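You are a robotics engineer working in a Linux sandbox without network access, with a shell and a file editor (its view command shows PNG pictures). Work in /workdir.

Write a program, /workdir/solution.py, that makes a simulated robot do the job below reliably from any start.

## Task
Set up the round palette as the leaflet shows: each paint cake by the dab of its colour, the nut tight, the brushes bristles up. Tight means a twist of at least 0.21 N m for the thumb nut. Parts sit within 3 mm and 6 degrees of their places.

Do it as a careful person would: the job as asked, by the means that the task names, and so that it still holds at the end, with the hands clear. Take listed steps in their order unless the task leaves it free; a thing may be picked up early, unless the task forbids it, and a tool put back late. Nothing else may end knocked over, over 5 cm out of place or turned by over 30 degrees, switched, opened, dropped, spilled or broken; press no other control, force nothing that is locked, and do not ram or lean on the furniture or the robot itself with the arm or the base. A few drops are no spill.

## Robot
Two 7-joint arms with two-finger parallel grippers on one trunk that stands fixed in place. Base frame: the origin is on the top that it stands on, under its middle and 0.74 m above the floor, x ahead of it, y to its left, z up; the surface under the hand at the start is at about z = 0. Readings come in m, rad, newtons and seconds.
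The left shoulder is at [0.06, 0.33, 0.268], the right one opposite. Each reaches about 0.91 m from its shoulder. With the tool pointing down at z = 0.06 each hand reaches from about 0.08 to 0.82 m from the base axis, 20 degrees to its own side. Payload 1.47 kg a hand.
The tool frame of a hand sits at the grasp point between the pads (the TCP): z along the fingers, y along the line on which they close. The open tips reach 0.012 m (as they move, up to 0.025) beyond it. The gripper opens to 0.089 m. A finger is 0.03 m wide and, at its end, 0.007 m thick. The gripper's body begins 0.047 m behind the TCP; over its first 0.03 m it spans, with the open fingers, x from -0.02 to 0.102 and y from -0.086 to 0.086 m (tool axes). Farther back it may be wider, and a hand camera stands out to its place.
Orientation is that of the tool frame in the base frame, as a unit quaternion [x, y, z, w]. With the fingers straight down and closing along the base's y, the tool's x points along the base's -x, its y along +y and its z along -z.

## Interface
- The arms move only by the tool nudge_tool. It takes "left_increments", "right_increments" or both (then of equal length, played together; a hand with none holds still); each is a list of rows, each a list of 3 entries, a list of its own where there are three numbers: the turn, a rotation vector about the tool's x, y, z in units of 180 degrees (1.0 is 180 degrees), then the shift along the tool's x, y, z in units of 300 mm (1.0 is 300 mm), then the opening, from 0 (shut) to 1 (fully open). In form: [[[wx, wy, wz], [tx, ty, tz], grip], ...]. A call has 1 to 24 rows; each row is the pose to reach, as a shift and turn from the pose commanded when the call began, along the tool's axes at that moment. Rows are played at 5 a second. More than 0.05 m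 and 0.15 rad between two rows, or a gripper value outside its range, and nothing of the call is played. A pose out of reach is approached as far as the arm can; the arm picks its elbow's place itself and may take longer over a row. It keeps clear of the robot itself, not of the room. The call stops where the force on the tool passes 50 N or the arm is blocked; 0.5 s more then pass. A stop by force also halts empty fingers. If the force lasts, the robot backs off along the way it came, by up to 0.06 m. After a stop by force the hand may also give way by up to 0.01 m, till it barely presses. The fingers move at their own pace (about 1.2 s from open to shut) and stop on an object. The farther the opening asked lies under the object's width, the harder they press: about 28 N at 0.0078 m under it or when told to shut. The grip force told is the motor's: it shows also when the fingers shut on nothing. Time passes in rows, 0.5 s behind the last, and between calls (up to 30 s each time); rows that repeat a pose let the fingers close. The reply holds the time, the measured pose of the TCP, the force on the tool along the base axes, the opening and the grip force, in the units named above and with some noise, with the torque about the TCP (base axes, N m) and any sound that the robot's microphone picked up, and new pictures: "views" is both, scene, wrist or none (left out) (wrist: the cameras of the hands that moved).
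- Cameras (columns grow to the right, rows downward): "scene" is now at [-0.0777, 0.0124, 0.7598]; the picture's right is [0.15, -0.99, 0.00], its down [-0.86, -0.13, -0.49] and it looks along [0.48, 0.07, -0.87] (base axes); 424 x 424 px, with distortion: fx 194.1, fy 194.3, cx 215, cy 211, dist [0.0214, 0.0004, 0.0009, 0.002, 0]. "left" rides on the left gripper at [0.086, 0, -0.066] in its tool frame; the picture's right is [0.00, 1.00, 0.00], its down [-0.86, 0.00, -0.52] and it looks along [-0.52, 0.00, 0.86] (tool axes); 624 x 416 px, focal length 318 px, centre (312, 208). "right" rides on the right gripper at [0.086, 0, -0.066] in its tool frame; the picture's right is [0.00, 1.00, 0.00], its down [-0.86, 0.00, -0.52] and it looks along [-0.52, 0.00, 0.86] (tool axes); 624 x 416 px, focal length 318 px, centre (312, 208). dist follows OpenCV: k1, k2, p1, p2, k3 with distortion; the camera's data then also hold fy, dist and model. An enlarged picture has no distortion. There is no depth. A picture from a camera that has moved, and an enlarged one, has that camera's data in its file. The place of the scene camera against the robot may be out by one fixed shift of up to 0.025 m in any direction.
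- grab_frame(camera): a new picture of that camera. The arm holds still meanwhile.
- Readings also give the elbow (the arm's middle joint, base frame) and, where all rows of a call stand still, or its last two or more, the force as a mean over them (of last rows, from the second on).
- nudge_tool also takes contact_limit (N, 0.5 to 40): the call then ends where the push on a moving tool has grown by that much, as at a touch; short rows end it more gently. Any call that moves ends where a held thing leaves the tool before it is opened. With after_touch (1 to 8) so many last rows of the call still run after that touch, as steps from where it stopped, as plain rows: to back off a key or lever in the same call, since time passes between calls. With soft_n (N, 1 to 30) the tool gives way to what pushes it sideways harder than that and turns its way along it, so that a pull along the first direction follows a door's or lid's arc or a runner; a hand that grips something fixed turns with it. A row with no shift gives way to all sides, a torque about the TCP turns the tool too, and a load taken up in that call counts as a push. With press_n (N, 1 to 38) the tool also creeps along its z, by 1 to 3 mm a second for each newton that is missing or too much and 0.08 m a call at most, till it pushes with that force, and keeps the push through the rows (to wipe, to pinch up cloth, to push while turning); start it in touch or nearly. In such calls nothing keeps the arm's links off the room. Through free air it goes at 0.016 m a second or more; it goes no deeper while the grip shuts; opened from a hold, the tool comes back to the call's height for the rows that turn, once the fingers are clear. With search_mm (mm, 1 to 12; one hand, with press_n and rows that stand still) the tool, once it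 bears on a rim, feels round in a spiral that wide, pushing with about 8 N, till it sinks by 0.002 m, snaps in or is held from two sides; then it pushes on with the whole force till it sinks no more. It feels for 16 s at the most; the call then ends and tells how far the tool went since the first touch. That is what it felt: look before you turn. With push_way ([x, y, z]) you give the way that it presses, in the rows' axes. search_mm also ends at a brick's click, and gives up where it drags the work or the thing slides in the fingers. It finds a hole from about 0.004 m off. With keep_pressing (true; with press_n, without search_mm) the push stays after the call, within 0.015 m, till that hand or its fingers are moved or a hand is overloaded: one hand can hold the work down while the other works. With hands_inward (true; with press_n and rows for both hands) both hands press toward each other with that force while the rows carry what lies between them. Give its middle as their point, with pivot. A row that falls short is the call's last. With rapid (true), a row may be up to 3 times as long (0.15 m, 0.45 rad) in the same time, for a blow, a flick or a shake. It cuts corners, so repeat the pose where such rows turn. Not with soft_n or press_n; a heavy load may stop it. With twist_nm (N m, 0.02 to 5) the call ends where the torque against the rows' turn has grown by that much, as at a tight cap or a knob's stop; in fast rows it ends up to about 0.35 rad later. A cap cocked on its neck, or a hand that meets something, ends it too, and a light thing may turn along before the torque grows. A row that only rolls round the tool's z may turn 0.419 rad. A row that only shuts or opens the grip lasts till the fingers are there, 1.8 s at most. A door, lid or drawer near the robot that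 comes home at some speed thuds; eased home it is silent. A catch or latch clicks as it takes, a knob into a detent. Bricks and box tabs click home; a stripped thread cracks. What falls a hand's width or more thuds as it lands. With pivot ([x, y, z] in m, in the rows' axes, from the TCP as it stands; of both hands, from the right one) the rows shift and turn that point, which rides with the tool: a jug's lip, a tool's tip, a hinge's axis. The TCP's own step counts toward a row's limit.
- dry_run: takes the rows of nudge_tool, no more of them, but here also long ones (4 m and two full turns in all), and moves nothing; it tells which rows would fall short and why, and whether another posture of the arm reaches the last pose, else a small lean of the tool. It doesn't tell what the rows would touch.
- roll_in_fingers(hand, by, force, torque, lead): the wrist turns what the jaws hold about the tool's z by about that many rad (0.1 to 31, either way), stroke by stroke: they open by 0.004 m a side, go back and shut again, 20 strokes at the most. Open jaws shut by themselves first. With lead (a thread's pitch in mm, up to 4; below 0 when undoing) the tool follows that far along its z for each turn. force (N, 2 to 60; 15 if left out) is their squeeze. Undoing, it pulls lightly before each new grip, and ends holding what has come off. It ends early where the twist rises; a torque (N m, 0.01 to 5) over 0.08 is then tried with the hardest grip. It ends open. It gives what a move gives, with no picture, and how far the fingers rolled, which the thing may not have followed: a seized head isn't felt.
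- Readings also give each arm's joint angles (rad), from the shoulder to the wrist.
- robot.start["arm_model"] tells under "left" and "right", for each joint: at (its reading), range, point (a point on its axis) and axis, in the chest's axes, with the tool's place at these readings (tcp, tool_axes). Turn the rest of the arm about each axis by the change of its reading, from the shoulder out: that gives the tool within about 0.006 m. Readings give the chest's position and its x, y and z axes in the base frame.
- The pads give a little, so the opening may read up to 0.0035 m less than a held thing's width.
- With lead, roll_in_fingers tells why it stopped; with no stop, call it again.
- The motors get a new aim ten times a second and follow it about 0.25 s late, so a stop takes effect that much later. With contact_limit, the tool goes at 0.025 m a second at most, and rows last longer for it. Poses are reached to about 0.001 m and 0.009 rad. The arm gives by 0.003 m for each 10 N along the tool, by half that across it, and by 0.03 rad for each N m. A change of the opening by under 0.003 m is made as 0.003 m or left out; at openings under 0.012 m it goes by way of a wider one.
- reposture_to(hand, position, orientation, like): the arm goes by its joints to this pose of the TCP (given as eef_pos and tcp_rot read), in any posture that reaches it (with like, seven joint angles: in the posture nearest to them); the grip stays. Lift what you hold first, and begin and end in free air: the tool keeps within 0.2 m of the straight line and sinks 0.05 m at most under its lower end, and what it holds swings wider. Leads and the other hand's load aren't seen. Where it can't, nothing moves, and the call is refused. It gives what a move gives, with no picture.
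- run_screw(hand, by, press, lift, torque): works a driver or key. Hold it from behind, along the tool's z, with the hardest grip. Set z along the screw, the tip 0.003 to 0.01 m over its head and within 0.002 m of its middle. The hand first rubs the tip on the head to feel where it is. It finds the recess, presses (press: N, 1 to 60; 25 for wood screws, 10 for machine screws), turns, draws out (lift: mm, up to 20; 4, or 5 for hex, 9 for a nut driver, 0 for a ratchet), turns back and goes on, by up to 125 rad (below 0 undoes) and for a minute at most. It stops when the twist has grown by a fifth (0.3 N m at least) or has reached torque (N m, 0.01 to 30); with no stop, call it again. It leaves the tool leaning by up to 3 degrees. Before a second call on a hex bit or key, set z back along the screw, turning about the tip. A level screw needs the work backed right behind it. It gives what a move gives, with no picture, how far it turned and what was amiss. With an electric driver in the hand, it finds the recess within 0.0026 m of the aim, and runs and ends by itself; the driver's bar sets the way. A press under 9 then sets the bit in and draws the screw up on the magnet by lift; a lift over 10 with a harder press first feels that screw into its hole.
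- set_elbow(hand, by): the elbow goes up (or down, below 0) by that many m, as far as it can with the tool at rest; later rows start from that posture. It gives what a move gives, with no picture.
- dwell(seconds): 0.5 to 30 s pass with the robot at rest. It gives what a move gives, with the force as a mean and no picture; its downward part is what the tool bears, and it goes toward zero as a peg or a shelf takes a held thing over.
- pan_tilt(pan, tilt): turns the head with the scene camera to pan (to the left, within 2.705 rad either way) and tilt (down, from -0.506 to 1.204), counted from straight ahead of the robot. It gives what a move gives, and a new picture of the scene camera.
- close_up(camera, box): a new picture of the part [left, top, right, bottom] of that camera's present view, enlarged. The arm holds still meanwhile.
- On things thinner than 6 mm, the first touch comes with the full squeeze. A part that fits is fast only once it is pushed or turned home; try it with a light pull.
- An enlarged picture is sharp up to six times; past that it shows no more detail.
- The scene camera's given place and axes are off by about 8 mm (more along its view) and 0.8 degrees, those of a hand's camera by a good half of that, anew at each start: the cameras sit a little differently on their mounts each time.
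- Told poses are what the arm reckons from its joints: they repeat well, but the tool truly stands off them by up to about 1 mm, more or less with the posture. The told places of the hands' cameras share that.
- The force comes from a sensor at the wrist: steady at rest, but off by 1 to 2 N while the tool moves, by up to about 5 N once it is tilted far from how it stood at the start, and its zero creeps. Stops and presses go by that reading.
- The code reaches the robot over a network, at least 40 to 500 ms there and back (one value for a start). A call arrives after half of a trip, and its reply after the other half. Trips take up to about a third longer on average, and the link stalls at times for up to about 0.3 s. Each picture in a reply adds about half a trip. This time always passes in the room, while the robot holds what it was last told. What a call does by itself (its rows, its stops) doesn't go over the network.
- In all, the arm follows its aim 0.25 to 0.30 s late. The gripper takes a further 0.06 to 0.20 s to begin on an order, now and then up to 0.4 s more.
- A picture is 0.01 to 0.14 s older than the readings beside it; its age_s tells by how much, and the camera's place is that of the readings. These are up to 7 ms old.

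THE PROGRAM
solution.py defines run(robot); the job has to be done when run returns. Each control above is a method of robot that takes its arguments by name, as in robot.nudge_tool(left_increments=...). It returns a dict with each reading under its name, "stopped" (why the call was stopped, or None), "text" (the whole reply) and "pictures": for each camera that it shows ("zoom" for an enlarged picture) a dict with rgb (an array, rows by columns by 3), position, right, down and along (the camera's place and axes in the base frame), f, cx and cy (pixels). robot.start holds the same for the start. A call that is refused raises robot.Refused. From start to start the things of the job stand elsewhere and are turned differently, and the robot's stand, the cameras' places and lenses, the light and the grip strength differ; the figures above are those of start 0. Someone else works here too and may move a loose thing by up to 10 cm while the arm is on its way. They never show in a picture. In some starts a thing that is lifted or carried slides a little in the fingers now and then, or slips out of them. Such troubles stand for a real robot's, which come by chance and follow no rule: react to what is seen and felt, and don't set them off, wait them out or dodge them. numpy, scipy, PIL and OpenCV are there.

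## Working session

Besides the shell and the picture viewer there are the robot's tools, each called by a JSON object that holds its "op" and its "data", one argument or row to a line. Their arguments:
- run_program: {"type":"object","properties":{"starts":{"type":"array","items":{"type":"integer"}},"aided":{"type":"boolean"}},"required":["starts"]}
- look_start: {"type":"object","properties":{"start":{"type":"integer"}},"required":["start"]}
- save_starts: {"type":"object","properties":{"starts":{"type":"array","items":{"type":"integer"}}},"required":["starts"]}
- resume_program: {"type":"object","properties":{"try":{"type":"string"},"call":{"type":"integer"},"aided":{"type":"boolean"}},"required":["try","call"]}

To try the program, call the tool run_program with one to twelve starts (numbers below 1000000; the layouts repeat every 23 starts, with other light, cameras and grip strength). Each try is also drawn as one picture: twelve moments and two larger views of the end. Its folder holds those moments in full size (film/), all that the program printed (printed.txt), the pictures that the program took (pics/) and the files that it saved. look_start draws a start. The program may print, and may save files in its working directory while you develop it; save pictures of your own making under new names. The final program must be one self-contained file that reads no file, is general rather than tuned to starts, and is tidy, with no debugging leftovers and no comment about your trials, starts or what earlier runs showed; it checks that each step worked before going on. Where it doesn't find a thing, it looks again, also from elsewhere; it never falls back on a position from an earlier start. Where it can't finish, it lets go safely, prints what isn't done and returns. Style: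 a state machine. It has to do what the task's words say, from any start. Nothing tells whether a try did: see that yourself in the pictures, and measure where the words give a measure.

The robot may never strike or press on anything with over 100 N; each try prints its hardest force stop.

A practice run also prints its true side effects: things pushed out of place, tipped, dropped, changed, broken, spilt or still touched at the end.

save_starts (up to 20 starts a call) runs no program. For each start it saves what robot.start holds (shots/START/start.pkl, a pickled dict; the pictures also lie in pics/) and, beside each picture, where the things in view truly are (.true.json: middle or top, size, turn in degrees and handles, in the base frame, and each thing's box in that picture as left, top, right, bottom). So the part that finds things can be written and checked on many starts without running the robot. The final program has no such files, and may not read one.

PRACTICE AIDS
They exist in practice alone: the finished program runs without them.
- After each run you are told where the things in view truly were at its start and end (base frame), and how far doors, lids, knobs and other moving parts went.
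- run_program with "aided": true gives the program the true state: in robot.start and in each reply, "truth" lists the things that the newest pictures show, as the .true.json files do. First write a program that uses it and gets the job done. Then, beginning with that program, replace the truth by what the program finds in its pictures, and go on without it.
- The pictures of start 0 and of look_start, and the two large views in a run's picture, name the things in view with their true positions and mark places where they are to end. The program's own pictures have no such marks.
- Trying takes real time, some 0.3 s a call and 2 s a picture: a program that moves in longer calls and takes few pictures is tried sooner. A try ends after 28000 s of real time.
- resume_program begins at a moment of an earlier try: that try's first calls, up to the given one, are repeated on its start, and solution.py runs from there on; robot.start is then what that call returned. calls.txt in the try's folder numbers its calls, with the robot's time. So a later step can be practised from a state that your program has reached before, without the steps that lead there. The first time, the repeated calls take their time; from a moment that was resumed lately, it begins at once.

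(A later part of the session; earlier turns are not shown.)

{"op": "run_program", "data": {
  "starts": [23,24,26,27,28,31,32,34],
  "aided": true
}}

```text
start 23: the program ran to its end; ended at 541 s after 288 calls; force stops 0; side effects: none; picture: runs/022_start23/film.png
truly, at the start (base frame, m): palette dish middle [0.388, 0.033, 0.05], turned -98.0 degrees; yellow paint cake middle [0.39, 0.241, 0.01], turned 20.0 degrees; orange paint cake middle [0.125, 0.108, 0.01], turned -143.0 degrees; red paint cake middle [0.234, -0.248, 0.01], turned 59.0 degrees; pink paint cake middle [0.324, -0.257, 0.01], turned -90.0 degrees; purple paint cake middle [0.489, -0.209, 0.01], turned -101.0 degrees; blue paint cake middle [0.288, -0.182, 0.01], turned -101.0 degrees; teal paint cake middle [0.375, 0.304, 0.01], turned 174.0 degrees; green paint cake middle [0.189, -0.081, 0.01], turned -164.0 degrees; beige paint cake middle [0.201, 0.273, 0.01], turned -155.0 degrees; brown paint cake middle [0.283, 0.315, 0.01], turned -99.0 degrees; grey paint cake middle [0.36, -0.165, 0.01], turned -113.0 degrees; black paint cake middle [0.196, 0.174, 0.01], turned -94.0 degrees; brush plate middle [0.571, 0.357, 0.007], turned -165.0 degrees; brush plate middle [0.489, 0.334, 0.007], turned -82.0 degrees; spacer sleeve middle [0.418, -0.185, 0.025], turned 86.0 degrees
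truly, at the end (base frame, m): palette dish middle [0.388, 0.033, 0.05], turned -98.0 degrees; yellow paint cake middle [0.39, 0.241, 0.01], turned 20.0 degrees; orange paint cake middle [0.435, 0.167, 0.017], turned -159.0 degrees; red paint cake middle [0.234, -0.248, 0.01], turned 59.0 degrees; pink paint cake middle [0.324, -0.257, 0.01], turned -90.0 degrees; purple paint cake middle [0.489, -0.209, 0.01], turned -101.0 degrees; blue paint cake middle [0.392, 0.07, 0.022], turned -43.0 degrees; teal paint cake middle [0.375, 0.304, 0.01], turned 174.0 degrees; green paint cake middle [0.189, -0.081, 0.01], turned -164.0 degrees; beige paint cake middle [0.21, 0.262, 0.01], turned 146.0 degrees; brown paint cake middle [0.283, 0.315, 0.01], turned -99.0 degrees; grey paint cake middle [0.365, -0.164, 0.01], turned 175.0 degrees; black paint cake middle [0.219, 0.184, 0.01], turned 143.0 degrees; brush plate middle [0.544, 0.386, 0.007], turned -140.0 degrees; brush plate middle [0.657, 0.316, 0.007], turned 98.0 degrees; spacer sleeve middle [0.356, 0.043, 0.023], turned 133.0 degrees
orange paint cake [0.396 0.14  0.147] dish [([0.435, 0.167, 0.017], 31)]
blue paint cake [0.385 0.069 0.143] dish [([0.391, 0.07, 0.022], 0)]
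beige paint cake [0.207 0.28  0.139] mat [([0.21, 0.262, 0.01], 180)]
black paint cake [0.204 0.19  0.15 ] mat [([0.219, 0.184, 0.01], 180)]
grey paint cake [ 0.42  -0.158  0.146] mat [([0.365, -0.164, 0.01], 0)]
brush plate [0.553 0.36  0.141] mat [([0.544, 0.386, 0.007], 0)]
spacer sleeve [0.323 0.019 0.14 ] dish [([0.356, 0.043, 0.023], 90)]
thumb nut [ 0.531 -0.151  0.145] mat []
brush [ 0.424 -0.014  0.158] dish []
brush [0.283 0.472 0.157] mat []
brush plate [0.49  0.338 0.149] mat [([0.657, 0.316, 0.007], 0)]

start 24: the program ran to its end; ended at 453 s after 277 calls; force stops 0; side effects: none; picture: runs/022_start24/film.png
truly, at the start (base frame, m): palette dish middle [0.32, 0.084, 0.05], turned -82.0 degrees; yellow paint cake middle [0.396, 0.284, 0.01], turned -80.0 degrees; orange paint cake middle [0.11, 0.161, 0.01], turned -78.0 degrees; red paint cake middle [0.227, -0.205, 0.01], turned -59.0 degrees; pink paint cake middle [0.296, -0.209, 0.01], turned -108.0 degrees; purple paint cake middle [0.362, -0.218, 0.01], turned -45.0 degrees; blue paint cake middle [0.317, -0.139, 0.01], turned -65.0 degrees; teal paint cake middle [0.363, 0.363, 0.01], turned -104.0 degrees; green paint cake middle [0.083, -0.154, 0.01], turned 169.0 degrees; beige paint cake middle [0.164, 0.362, 0.01], turned 57.0 degrees; brown paint cake middle [0.177, 0.288, 0.01], turned 70.0 degrees; grey paint cake middle [0.395, -0.133, 0.01], turned -57.0 degrees; black paint cake middle [0.307, 0.299, 0.01], turned -94.0 degrees; brush plate middle [0.519, 0.087, 0.007], turned 91.0 degrees; brush plate middle [0.485, 0.336, 0.007], turned -22.0 degrees; spacer sleeve middle [0.233, -0.144, 0.025], turned 143.0 degrees
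truly, at the end (base frame, m): palette dish middle [0.32, 0.084, 0.05], turned -82.0 degrees; yellow paint cake middle [0.396, 0.284, 0.01], turned -80.0 degrees; orange paint cake middle [0.137, 0.142, 0.01], turned 137.0 degrees; red paint cake middle [0.227, -0.205, 0.01], turned -59.0 degrees; pink paint cake middle [0.296, -0.209, 0.01], turned -108.0 degrees; purple paint cake middle [0.362, -0.218, 0.01], turned -45.0 degrees; blue paint cake middle [0.317, -0.14, 0.01], turned -65.0 degrees; teal paint cake middle [0.363, 0.363, 0.01], turned -104.0 degrees; green paint cake middle [0.316, 0.051, 0.022], turned 61.0 degrees; beige paint cake middle [0.164, 0.362, 0.01], turned 57.0 degrees; brown paint cake middle [0.177, 0.288, 0.01], turned 70.0 degrees; grey paint cake middle [0.259, 0.145, 0.029], turned -78.0 degrees; black paint cake middle [0.25, 0.364, 0.01], turned -89.0 degrees; brush plate middle [0.285, 0.035, 0.034], turned 126.0 degrees; brush plate middle [0.235, 0.083, 0.037], turned -76.0 degrees; spacer sleeve middle [0.268, 0.102, 0.035], turned -119.0 degrees
orange paint cake [0.126 0.161 0.139] mat [([0.137, 0.142, 0.01], 180)]
green paint cake [0.32  0.03  0.143] dish [([0.315, 0.049, 0.022], 0)]
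grey paint cake [0.267 0.147 0.143] dish [([0.259, 0.144, 0.029], 0)]
black paint cake [0.313 0.299 0.144] mat [([0.25, 0.364, 0.01], 180)]
brush plate [0.304 0.055 0.141] dish [([0.289, 0.044, 0.034], 153)]
spacer sleeve [0.262 0.128 0.144] dish [([0.265, 0.103, 0.035], 125)]
thumb nut [ 0.435 -0.133  0.144] mat []
brush [0.315 0.031 0.185] dish []
brush [0.302 0.49  0.182] mat []
brush plate [0.246 0.093 0.147] dish [([0.285, 0.035, 0.034], 164), ([0.235, 0.083, 0.037], 29)]

start 26: the program ran to its end; ended at 357 s after 233 calls; force stops 0; side effects: none; picture: runs/022_start26/film.png
truly, at the start (base frame, m): palette dish middle [0.344, 0.176, 0.05], turned -89.0 degrees; yellow paint cake middle [0.453, 0.354, 0.01], turned -73.0 degrees; red paint cake middle [0.135, -0.155, 0.01], turned 81.0 degrees; pink paint cake middle [0.145, 0.024, 0.01], turned -45.0 degrees; purple paint cake middle [0.375, -0.087, 0.01], turned -107.0 degrees; blue paint cake middle [0.309, -0.006, 0.01], turned -78.0 degrees; teal paint cake middle [0.382, 0.353, 0.01], turned 180.0 degrees; green paint cake middle [0.191, -0.068, 0.01], turned 19.0 degrees; brown paint cake middle [0.268, 0.434, 0.01], turned -86.0 degrees; grey paint cake middle [0.369, -0.002, 0.01], turned -101.0 degrees; black paint cake middle [0.262, 0.371, 0.01], turned -116.0 degrees; brush plate middle [0.359, 0.428, 0.007], turned -135.0 degrees; brush plate middle [0.497, 0.505, 0.007], turned 139.0 degrees; spacer sleeve middle [0.457, -0.076, 0.025], turned -62.0 degrees; class brush middle [0.237, 0.565, 0.018], turned -83.0 degrees; class brush middle [0.243, 0.52, 0.018], turned -83.0 degrees
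truly, at the end (base frame, m): palette dish middle [0.344, 0.176, 0.05], turned -89.0 degrees; yellow paint cake middle [0.451, 0.358, 0.01], turned -72.0 degrees; orange paint cake middle [0.471, 0.326, 0.019], turned -109.0 degrees; red paint cake middle [0.135, -0.155, 0.01], turned 81.0 degrees; pink paint cake middle [0.361, 0.094, 0.029], turned -8.0 degrees; purple paint cake middle [0.375, -0.087, 0.01], turned -107.0 degrees; blue paint cake middle [0.309, -0.006, 0.01], turned -78.0 degrees; teal paint cake middle [0.382, 0.353, 0.01], turned 180.0 degrees; green paint cake middle [0.191, -0.068, 0.01], turned 19.0 degrees; brown paint cake middle [0.268, 0.434, 0.01], turned -86.0 degrees; grey paint cake middle [0.311, 0.19, 0.022], turned -152.0 degrees; black paint cake middle [0.201, 0.368, 0.01], turned -145.0 degrees; brush plate middle [0.335, 0.133, 0.032], turned -166.0 degrees; brush plate middle [0.614, 0.51, 0.007], turned 3.0 degrees; spacer sleeve middle [0.457, -0.076, 0.025], turned -62.0 degrees; class brush middle [0.237, 0.565, 0.018], turned -83.0 degrees
orange paint cake [0.365 0.256 0.14 ] dish [([0.471, 0.326, 0.019], 90)]
beige paint cake setback the left arm cannot get to where it is wanted
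pink paint cake [0.345 0.095 0.143] dish [([0.36, 0.095, 0.029], 0)]
black paint cake [0.253 0.379 0.139] mat [([0.201, 0.368, 0.01], 0)]
grey paint cake [0.304 0.161 0.148] dish [([0.311, 0.19, 0.022], 0)]
brush plate [0.498 0.51  0.143] mat [([0.614, 0.51, 0.007], 180)]
thumb nut setback the left hand was stopped: stopped in row 6 (left hand): the held thing left the tool; the commanded pose is now the measured one
brush [0.434 0.069 0.187] dish []
brush plate [0.335 0.13  0.145] dish [([0.335, 0.133, 0.032], 29), ([0.614, 0.51, 0.007], 180)]

start 27: the program ran to its end; ended at 458 s after 284 calls; force stops 0; side effects: none; picture: runs/022_start27/film.png
truly, at the start (base frame, m): palette dish middle [0.3, -0.27, 0.05], turned -90.0 degrees; yellow paint cake middle [0.321, -0.075, 0.01], turned -81.0 degrees; orange paint cake middle [0.166, -0.09, 0.01], turned 108.0 degrees; pink paint cake middle [0.327, -0.472, 0.01], turned -95.0 degrees; purple paint cake middle [0.258, -0.525, 0.01], turned 180.0 degrees; blue paint cake middle [0.262, -0.459, 0.01], turned -93.0 degrees; teal paint cake middle [0.341, 0.008, 0.01], turned -117.0 degrees; beige paint cake middle [0.025, -0.092, 0.01], turned -18.0 degrees; brown paint cake middle [0.183, -0.011, 0.01], turned -118.0 degrees; grey paint cake middle [0.398, -0.46, 0.01], turned 30.0 degrees; black paint cake middle [0.251, -0.07, 0.01], turned -98.0 degrees; brush plate middle [0.419, -0.08, 0.007], turned -165.0 degrees; brush plate middle [0.561, 0.071, 0.007], turned 16.0 degrees; spacer sleeve middle [0.469, -0.151, 0.025], turned 160.0 degrees; class brush middle [0.299, 0.138, 0.018], turned -83.0 degrees; class brush middle [0.304, 0.094, 0.018], turned -83.0 degrees
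truly, at the end (base frame, m): 
yellow paint cake [ 0.202 -0.211  0.143] dish [([0.1, -0.23, 0.01], 0)]
purple paint cake [ 0.226 -0.523  0.141] mat [([0.228, -0.519, 0.01], 180)]
green paint cake [ 0.213 -0.265  0.153] dish [([0.153, -0.303, 0.016], 160)]
black paint cake [ 0.363 -0.229  0.144] dish [([0.313, -0.231, 0.022], 180)]
grey paint cake [ 0.413 -0.465  0.148] mat [([0.504, -0.403, 0.017], 31)]
brush plate [ 0.45  -0.131  0.144] mat [([0.383, -0.008, 0.018], 164)]
spacer sleeve [ 0.48  -0.131  0.148] mat [([0.471, -0.165, 0.011], 90)]
thumb nut [ 0.43  -0.554  0.148] mat []
brush [0.264 0.077 0.172] mat []
brush [0.269 0.095 0.161] mat []
brush plate [0.537 0.065 0.142] mat []

start 28: the program ran to its end; ended at 466 s after 275 calls; force stops 0; side effects: none; picture: runs/022_start28/film.png
truly, at the start (base frame, m): palette dish middle [0.389, 0.166, 0.05], turned -88.0 degrees; yellow paint cake middle [0.391, 0.364, 0.01], turned -79.0 degrees; red paint cake middle [0.257, -0.029, 0.01], turned -76.0 degrees; pink paint cake middle [0.289, -0.128, 0.01], turned -128.0 degrees; purple paint cake middle [0.382, -0.069, 0.01], turned -105.0 degrees; blue paint cake middle [0.314, -0.012, 0.01], turned -90.0 degrees; teal paint cake middle [0.379, 0.427, 0.01], turned -98.0 degrees; green paint cake middle [0.119, 0.024, 0.01], turned -82.0 degrees; brown paint cake middle [0.31, 0.433, 0.01], turned -98.0 degrees; grey paint cake middle [0.403, -0.01, 0.01], turned -89.0 degrees; black paint cake middle [0.329, 0.353, 0.01], turned -95.0 degrees; brush plate middle [0.49, 0.356, 0.007], turned 96.0 degrees; brush plate middle [0.487, 0.457, 0.007], turned -59.0 degrees; spacer sleeve middle [0.164, -0.05, 0.025], turned 146.0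 degrees; class brush middle [0.345, 0.585, 0.018], turned -84.0 degrees; class brush middle [0.35, 0.541, 0.018], turned -84.0 degrees
truly, at the end (base frame, m): palette dish middle [0.389, 0.166, 0.05], turned -88.0 degrees; yellow paint cake middle [0.391, 0.364, 0.01], turned -79.0 degrees; red paint cake middle [0.257, -0.029, 0.01], turned -76.0 degrees; pink paint cake middle [0.289, -0.128, 0.01], turned -128.0 degrees; purple paint cake middle [0.382, -0.069, 0.01], turned -105.0 degrees; blue paint cake middle [0.403, 0.139, 0.022], turned -77.0 degrees; teal paint cake middle [0.379, 0.427, 0.01], turned -98.0 degrees; green paint cake middle [0.07, 0.076, 0.01], turned -78.0 degrees; brown paint cake middle [0.344, 0.081, 0.031], turned -173.0 degrees; grey paint cake middle [0.14, -0.061, 0.019], turned 27.0 degrees; black paint cake middle [0.296, 0.159, 0.031], turned -59.0 degrees; brush plate middle [0.443, -0.025, 0.007], turned -59.0 degrees; brush plate middle [0.479, 0.433, 0.007], turned -63.0 degrees; spacer sleeve middle [0.168, -0.048, 0.025], turned 143.0 degrees; class brush middle [0.088, -0.111, 0.006], turned 121.0 degrees; class brush middle [0.36, -0.288, 0.008], turned -137.0 degrees
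brown paint cake [0.309 0.114 0.146] dish [([0.345, 0.082, 0.031], 90)]
blue paint cake [0.401 0.138 0.145] dish [([0.403, 0.139, 0.022], 0)]
green paint cake [0.062 0.041 0.149] mat [([0.07, 0.076, 0.01], 0)]
black paint cake [0.308 0.167 0.146] dish [([0.296, 0.159, 0.031], 90)]
grey paint cake [0.276 0.116 0.144] dish [([0.138, -0.062, 0.019], 90)]
brush plate [0.368 0.093 0.151] dish [([0.443, -0.025, 0.007], 0)]
spacer sleeve setback the left hand was stopped: stopped in row 2 (left hand): the force on the tool changed by as much as was asked; the commanded pose now lies on the row's line, as far along as the tool got
thumb nut [0.478 0.21  0.142] dish []
brush [ 0.281 -0.27   0.206] mat []
brush [ 0.296 -0.222  0.173] mat []
brush plate [0.49  0.437 0.144] mat [([0.443, -0.025, 0.007], 0), ([0.479, 0.433, 0.007], 0)]

start 31: the program ran to its end; ended at 414 s after 220 calls; force stops 0; side effects: none; picture: runs/022_start31/film.png
truly, at the start (base frame, m): palette dish middle [0.386, 0.079, 0.05], turned -90.0 degrees; yellow paint cake middle [0.367, 0.287, 0.01], turned -89.0 degrees; orange paint cake middle [0.089, 0.089, 0.01], turned 103.0 degrees; red paint cake middle [0.161, -0.189, 0.01], turned 52.0 degrees; pink paint cake middle [0.258, -0.201, 0.01], turned 73.0 degrees; purple paint cake middle [0.45, -0.144, 0.01], turned -65.0 degrees; blue paint cake middle [0.264, -0.127, 0.01], turned -88.0 degrees; teal paint cake middle [0.393, 0.365, 0.01], turned -88.0 degrees; green paint cake middle [0.196, -0.089, 0.01], turned -35.0 degrees; beige paint cake middle [0.194, 0.281, 0.01], turned 167.0 degrees; brown paint cake middle [0.246, 0.357, 0.01], turned -29.0 degrees; grey paint cake middle [0.365, -0.133, 0.01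], turned -75.0 degrees; black paint cake middle [0.3, 0.272, 0.01], turned -93.0 degrees; brush plate middle [0.458, 0.284, 0.007], turned -71.0 degrees; brush plate middle [0.615, 0.343, 0.007], turned -4.0 degrees; spacer sleeve middle [0.482, -0.23, 0.025], turned -56.0 degrees
truly, at the end (base frame, m): palette dish middle [0.386, 0.079, 0.05], turned -90.0 degrees; yellow paint cake middle [0.367, 0.287, 0.01], turned -89.0 degrees; orange paint cake middle [0.089, 0.089, 0.01], turned 103.0 degrees; red paint cake middle [0.161, -0.189, 0.01], turned 52.0 degrees; pink paint cake middle [0.258, -0.201, 0.01], turned 73.0 degrees; purple paint cake middle [0.45, -0.144, 0.01], turned -65.0 degrees; blue paint cake middle [0.264, -0.127, 0.01], turned -88.0 degrees; teal paint cake middle [0.393, 0.365, 0.01], turned -88.0 degrees; green paint cake middle [0.286, 0.08, 0.031], turned -167.0 degrees; beige paint cake middle [0.133, 0.239, 0.01], turned -173.0 degrees; brown paint cake middle [0.246, 0.357, 0.01], turned -29.0 degrees; grey paint cake middle [0.349, -0.125, 0.01], turned -71.0 degrees; black paint cake middle [0.311, 0.309, 0.01], turned 29.0 degrees; brush plate middle [0.459, 0.366, 0.007], turned -67.0 degrees; brush plate middle [0.61, 0.353, 0.007], turned 180.0 degrees; spacer sleeve middle [0.494, -0.244, 0.011], turned 19.0 degrees
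grey paint cake setback the right hand was stopped: stopped in row 6 (right hand): the held thing left the tool; the commanded pose is now the measured one
beige paint cake [0.2   0.287 0.144] mat [([0.133, 0.239, 0.01], 180)]
green paint cake [0.297 0.078 0.144] dish [([0.286, 0.08, 0.031], 90)]
black paint cake [0.291 0.282 0.143] mat [([0.311, 0.309, 0.01], 180)]
brush plate [0.673 0.353 0.144] mat [([0.61, 0.353, 0.007], 180)]
spacer sleeve [ 0.479 -0.199  0.139] mat [([0.494, -0.244, 0.011], 90)]
thumb nut [0.433 0.102 0.144] dish []
brush [ 0.236 -0.363  0.178] mat []
brush plate setback the brush plate is not where it was

start 32: the program ran to its end; ended at 403 s after 254 calls; force stops 0; side effects: none; picture: runs/022_start32/film.png
truly, at the start (base frame, m): palette dish middle [0.35, 0.18, 0.05], turned -90.0 degrees; yellow paint cake middle [0.381, 0.383, 0.01], turned -80.0 degrees; red paint cake middle [0.165, -0.065, 0.01], turned 29.0 degrees; pink paint cake middle [0.288, -0.075, 0.01], turned -100.0 degrees; purple paint cake middle [0.431, -0.092, 0.01], turned -151.0 degrees; blue paint cake middle [0.305, -0.008, 0.01], turned -89.0 degrees; teal paint cake middle [0.387, 0.45, 0.01], turned -82.0 degrees; green paint cake middle [0.211, 0.001, 0.01], turned -106.0 degrees; brown paint cake middle [0.244, 0.44, 0.01], turned 89.0 degrees; grey paint cake middle [0.417, 0.0, 0.01], turned -101.0 degrees; black paint cake middle [0.246, 0.38, 0.01], turned -96.0 degrees; brush plate middle [0.463, 0.369, 0.007], turned -169.0 degrees; brush plate middle [0.56, 0.441, 0.007], turned -4.0 degrees; spacer sleeve middle [0.104, 0.121, 0.025], turned -47.0 degrees; class brush middle [0.432, 0.563, 0.018], turned -106.0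 degrees; class brush middle [0.419, 0.519, 0.018], turned -106.0 degrees
truly, at the end (base frame, m): palette dish middle [0.35, 0.18, 0.05], turned -90.0 degrees; yellow paint cake middle [0.381, 0.383, 0.01], turned -80.0 degrees; orange paint cake middle [0.173, 0.409, 0.01], turned -109.0 degrees; red paint cake middle [0.2, -0.291, 0.01], turned 50.0 degrees; pink paint cake middle [0.288, -0.075, 0.01], turned -100.0 degrees; purple paint cake middle [0.431, -0.092, 0.01], turned -151.0 degrees; blue paint cake middle [0.346, -0.053, 0.01], turned -128.0 degrees; teal paint cake middle [0.387, 0.45, 0.01], turned -82.0 degrees; green paint cake middle [0.211, 0.001, 0.01], turned -106.0 degrees; beige paint cake middle [0.398, 0.098, 0.022], turned -102.0 degrees; brown paint cake middle [0.244, 0.44, 0.01], turned 89.0 degrees; grey paint cake middle [0.201, 0.111, 0.01], turned -22.0 degrees; black paint cake middle [0.26, 0.308, 0.01], turned 152.0 degrees; brush plate middle [0.311, 0.122, 0.026], turned 174.0 degrees; brush plate middle [0.518, 0.319, 0.007], turned 62.0 degrees; spacer sleeve middle [0.104, 0.121, 0.025], turned -47.0 degrees
red paint cake [ 0.133 -0.101  0.146] mat [([0.2, -0.291, 0.01], 0)]
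blue paint cake [0.331 0.006 0.142] mat [([0.346, -0.053, 0.01], 0)]
beige paint cake [0.37  0.092 0.147] dish [([0.398, 0.098, 0.022], 0)]
black paint cake [0.235 0.357 0.143] mat [([0.26, 0.308, 0.01], 0)]
grey paint cake [0.253 0.129 0.144] dish [([0.201, 0.111, 0.01], 180)]
brush plate [0.328 0.141 0.145] dish [([0.311, 0.122, 0.026], 0)]
spacer sleeve setback the spacer sleeve is not where it was
thumb nut [0.475 0.02  0.143] mat []
brush [0.436 0.237 0.184] dish [([0.455, 0.178, 0.025], 90)]
brush plate [0.601 0.421 0.142] mat [([0.311, 0.122, 0.026], 0), ([0.518, 0.319, 0.007], 0)]

start 34: the program ran to its end; ended at 748 s after 497 calls; force stops 0; side effects: none; picture: runs/022_start34/film.png
truly, at the start (base frame, m): palette dish middle [0.35, -0.22, 0.05], turned -90.0 degrees; yellow paint cake middle [0.37, -0.024, 0.01], turned -95.0 degrees; orange paint cake middle [0.19, -0.046, 0.01], turned -104.0 degrees; pink paint cake middle [0.284, -0.457, 0.01], turned 163.0 degrees; purple paint cake middle [0.496, -0.413, 0.01], turned -98.0 degrees; blue paint cake middle [0.316, -0.393, 0.01], turned 178.0 degrees; teal paint cake middle [0.394, 0.091, 0.01], turned 75.0 degrees; green paint cake middle [0.168, -0.327, 0.01], turned 5.0 degrees; beige paint cake middle [0.089, -0.082, 0.01], turned -63.0 degrees; brown paint cake middle [0.193, 0.034, 0.01], turned -93.0 degrees; grey paint cake middle [0.419, -0.437, 0.01], turned -79.0 degrees; black paint cake middle [0.297, -0.015, 0.01], turned -70.0 degrees; brush plate middle [0.458, -0.023, 0.007], turned -104.0 degrees; brush plate middle [0.522, 0.078, 0.007], turned 178.0 degrees; spacer sleeve middle [0.522, -0.575, 0.025], turned 92.0 degrees; class brush middle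 [0.325, 0.204, 0.018], turned -99.0 degrees
truly, at the end (base frame, m): palette dish middle [0.35, -0.22, 0.05], turned -90.0 degrees; yellow paint cake middle [0.37, -0.024, 0.01], turned -95.0 degrees; orange paint cake middle [0.19, -0.046, 0.01], turned -104.0 degrees; red paint cake middle [0.164, -0.412, 0.01], turned -16.0 degrees; pink paint cake middle [0.284, -0.457, 0.01], turned 163.0 degrees; purple paint cake middle [0.496, -0.413, 0.01], turned -98.0 degrees; blue paint cake middle [0.164, -0.164, 0.01], turned 12.0 degrees; teal paint cake middle [0.394, 0.091, 0.01], turned 75.0 degrees; green paint cake middle [0.139, -0.356, 0.01], turned -128.0 degrees; beige paint cake middle [0.069, -0.117, 0.01], turned 139.0 degrees; brown paint cake middle [0.193, 0.034, 0.01], turned -93.0 degrees; grey paint cake middle [0.37, -0.203, 0.022], turned 70.0 degrees; black paint cake middle [0.303, -0.307, 0.031], turned -75.0 degrees; brush plate middle [0.45, -0.015, 0.007], turned -178.0 degrees; brush plate middle [0.675, 0.015, 0.007], turned -99.0 degrees; spacer sleeve middle [0.435, -0.612, 0.011], turned 116.0 degrees
survey: the views of the dish do not agree
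survey: the left camera does not see the dish
survey: the left camera does not see the dish
survey: the left camera does not see the dish
survey: the left camera does not see the dish
survey: the left camera does not see the dish
survey: the left camera does not see the dish
survey: the left camera does not see the dish
survey: the left camera does not see the dish
beige paint cake [ 0.227 -0.218  0.144] dish [([0.069, -0.117, 0.01], 0)]
green paint cake [ 0.181 -0.377  0.137] mat [([0.139, -0.356, 0.01], 180)]
blue paint cake [ 0.25  -0.185  0.141] dish [([0.164, -0.164, 0.01], 180)]
black paint cake [ 0.299 -0.295  0.142] dish [([0.303, -0.307, 0.031], 90)]
grey paint cake [ 0.343 -0.15   0.144] dish [([0.37, -0.203, 0.022], 180)]
brush plate [0.584 0.078 0.142] mat [([0.675, 0.015, 0.007], 0)]
spacer sleeve [ 0.487 -0.603  0.14 ] mat [([0.435, -0.612, 0.011], 90)]
thumb nut [ 0.553 -0.45   0.15 ] mat []
brush setback the right arm cannot get to where it is wanted
brush plate [ 0.455 -0.035  0.142] mat [([0.45, -0.015, 0.007], 0), ([0.675, 0.015, 0.007], 0)]
```

```bash
cd /workdir; ls; ls runs | tail -30; wc -l src/*.py dev/*.py; cat dev/build.sh; cat dev/opt.txt
```

```text
__pycache__
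dev
pics
runs
shots
solution.py
src
start0
016_start0
016_start1
016_start3
016_start5
017_start3
018_start2
018_start4
018_start6
018_start7
018_start8
018_start9
019_start0
019_start1
019_start10
019_start2
019_start3
019_start6
019_start7
019_start8
019_start9
020_start1
021_start1
022_start23
022_start24
022_start26
022_start27
022_start28
022_start31
022_start32
022_start34
   321 src/p1_base.py
   244 src/p2_arm.py
   237 src/p3_room.py
   137 src/p4_view.py
   209 src/p5_fit.py
   194 src/p6_find.py
   170 src/p7_eyes.py
    62 src/p8_grip.py
   324 src/p9_job.py
    26 dev/bias.py
    22 dev/collect.py
    38 dev/exp.py
    18 dev/fake.py
    31 dev/geo.py
    60 dev/hook.py
    23 dev/ins.py
    41 dev/ld.py
    72 dev/lg.py
    10 dev/mont.py
    33 dev/plan.py
    29 dev/probe.py
     4 dev/sub.py
  1825 dev/v013.py
    92 dev/xl.py
  4222 total
#!/bin/bash
# concatenates the parts (and optional extra files) into solution.py
cd /workdir; cat src/p*.py "$@" > solution.py
dict(setbacks=4)
```

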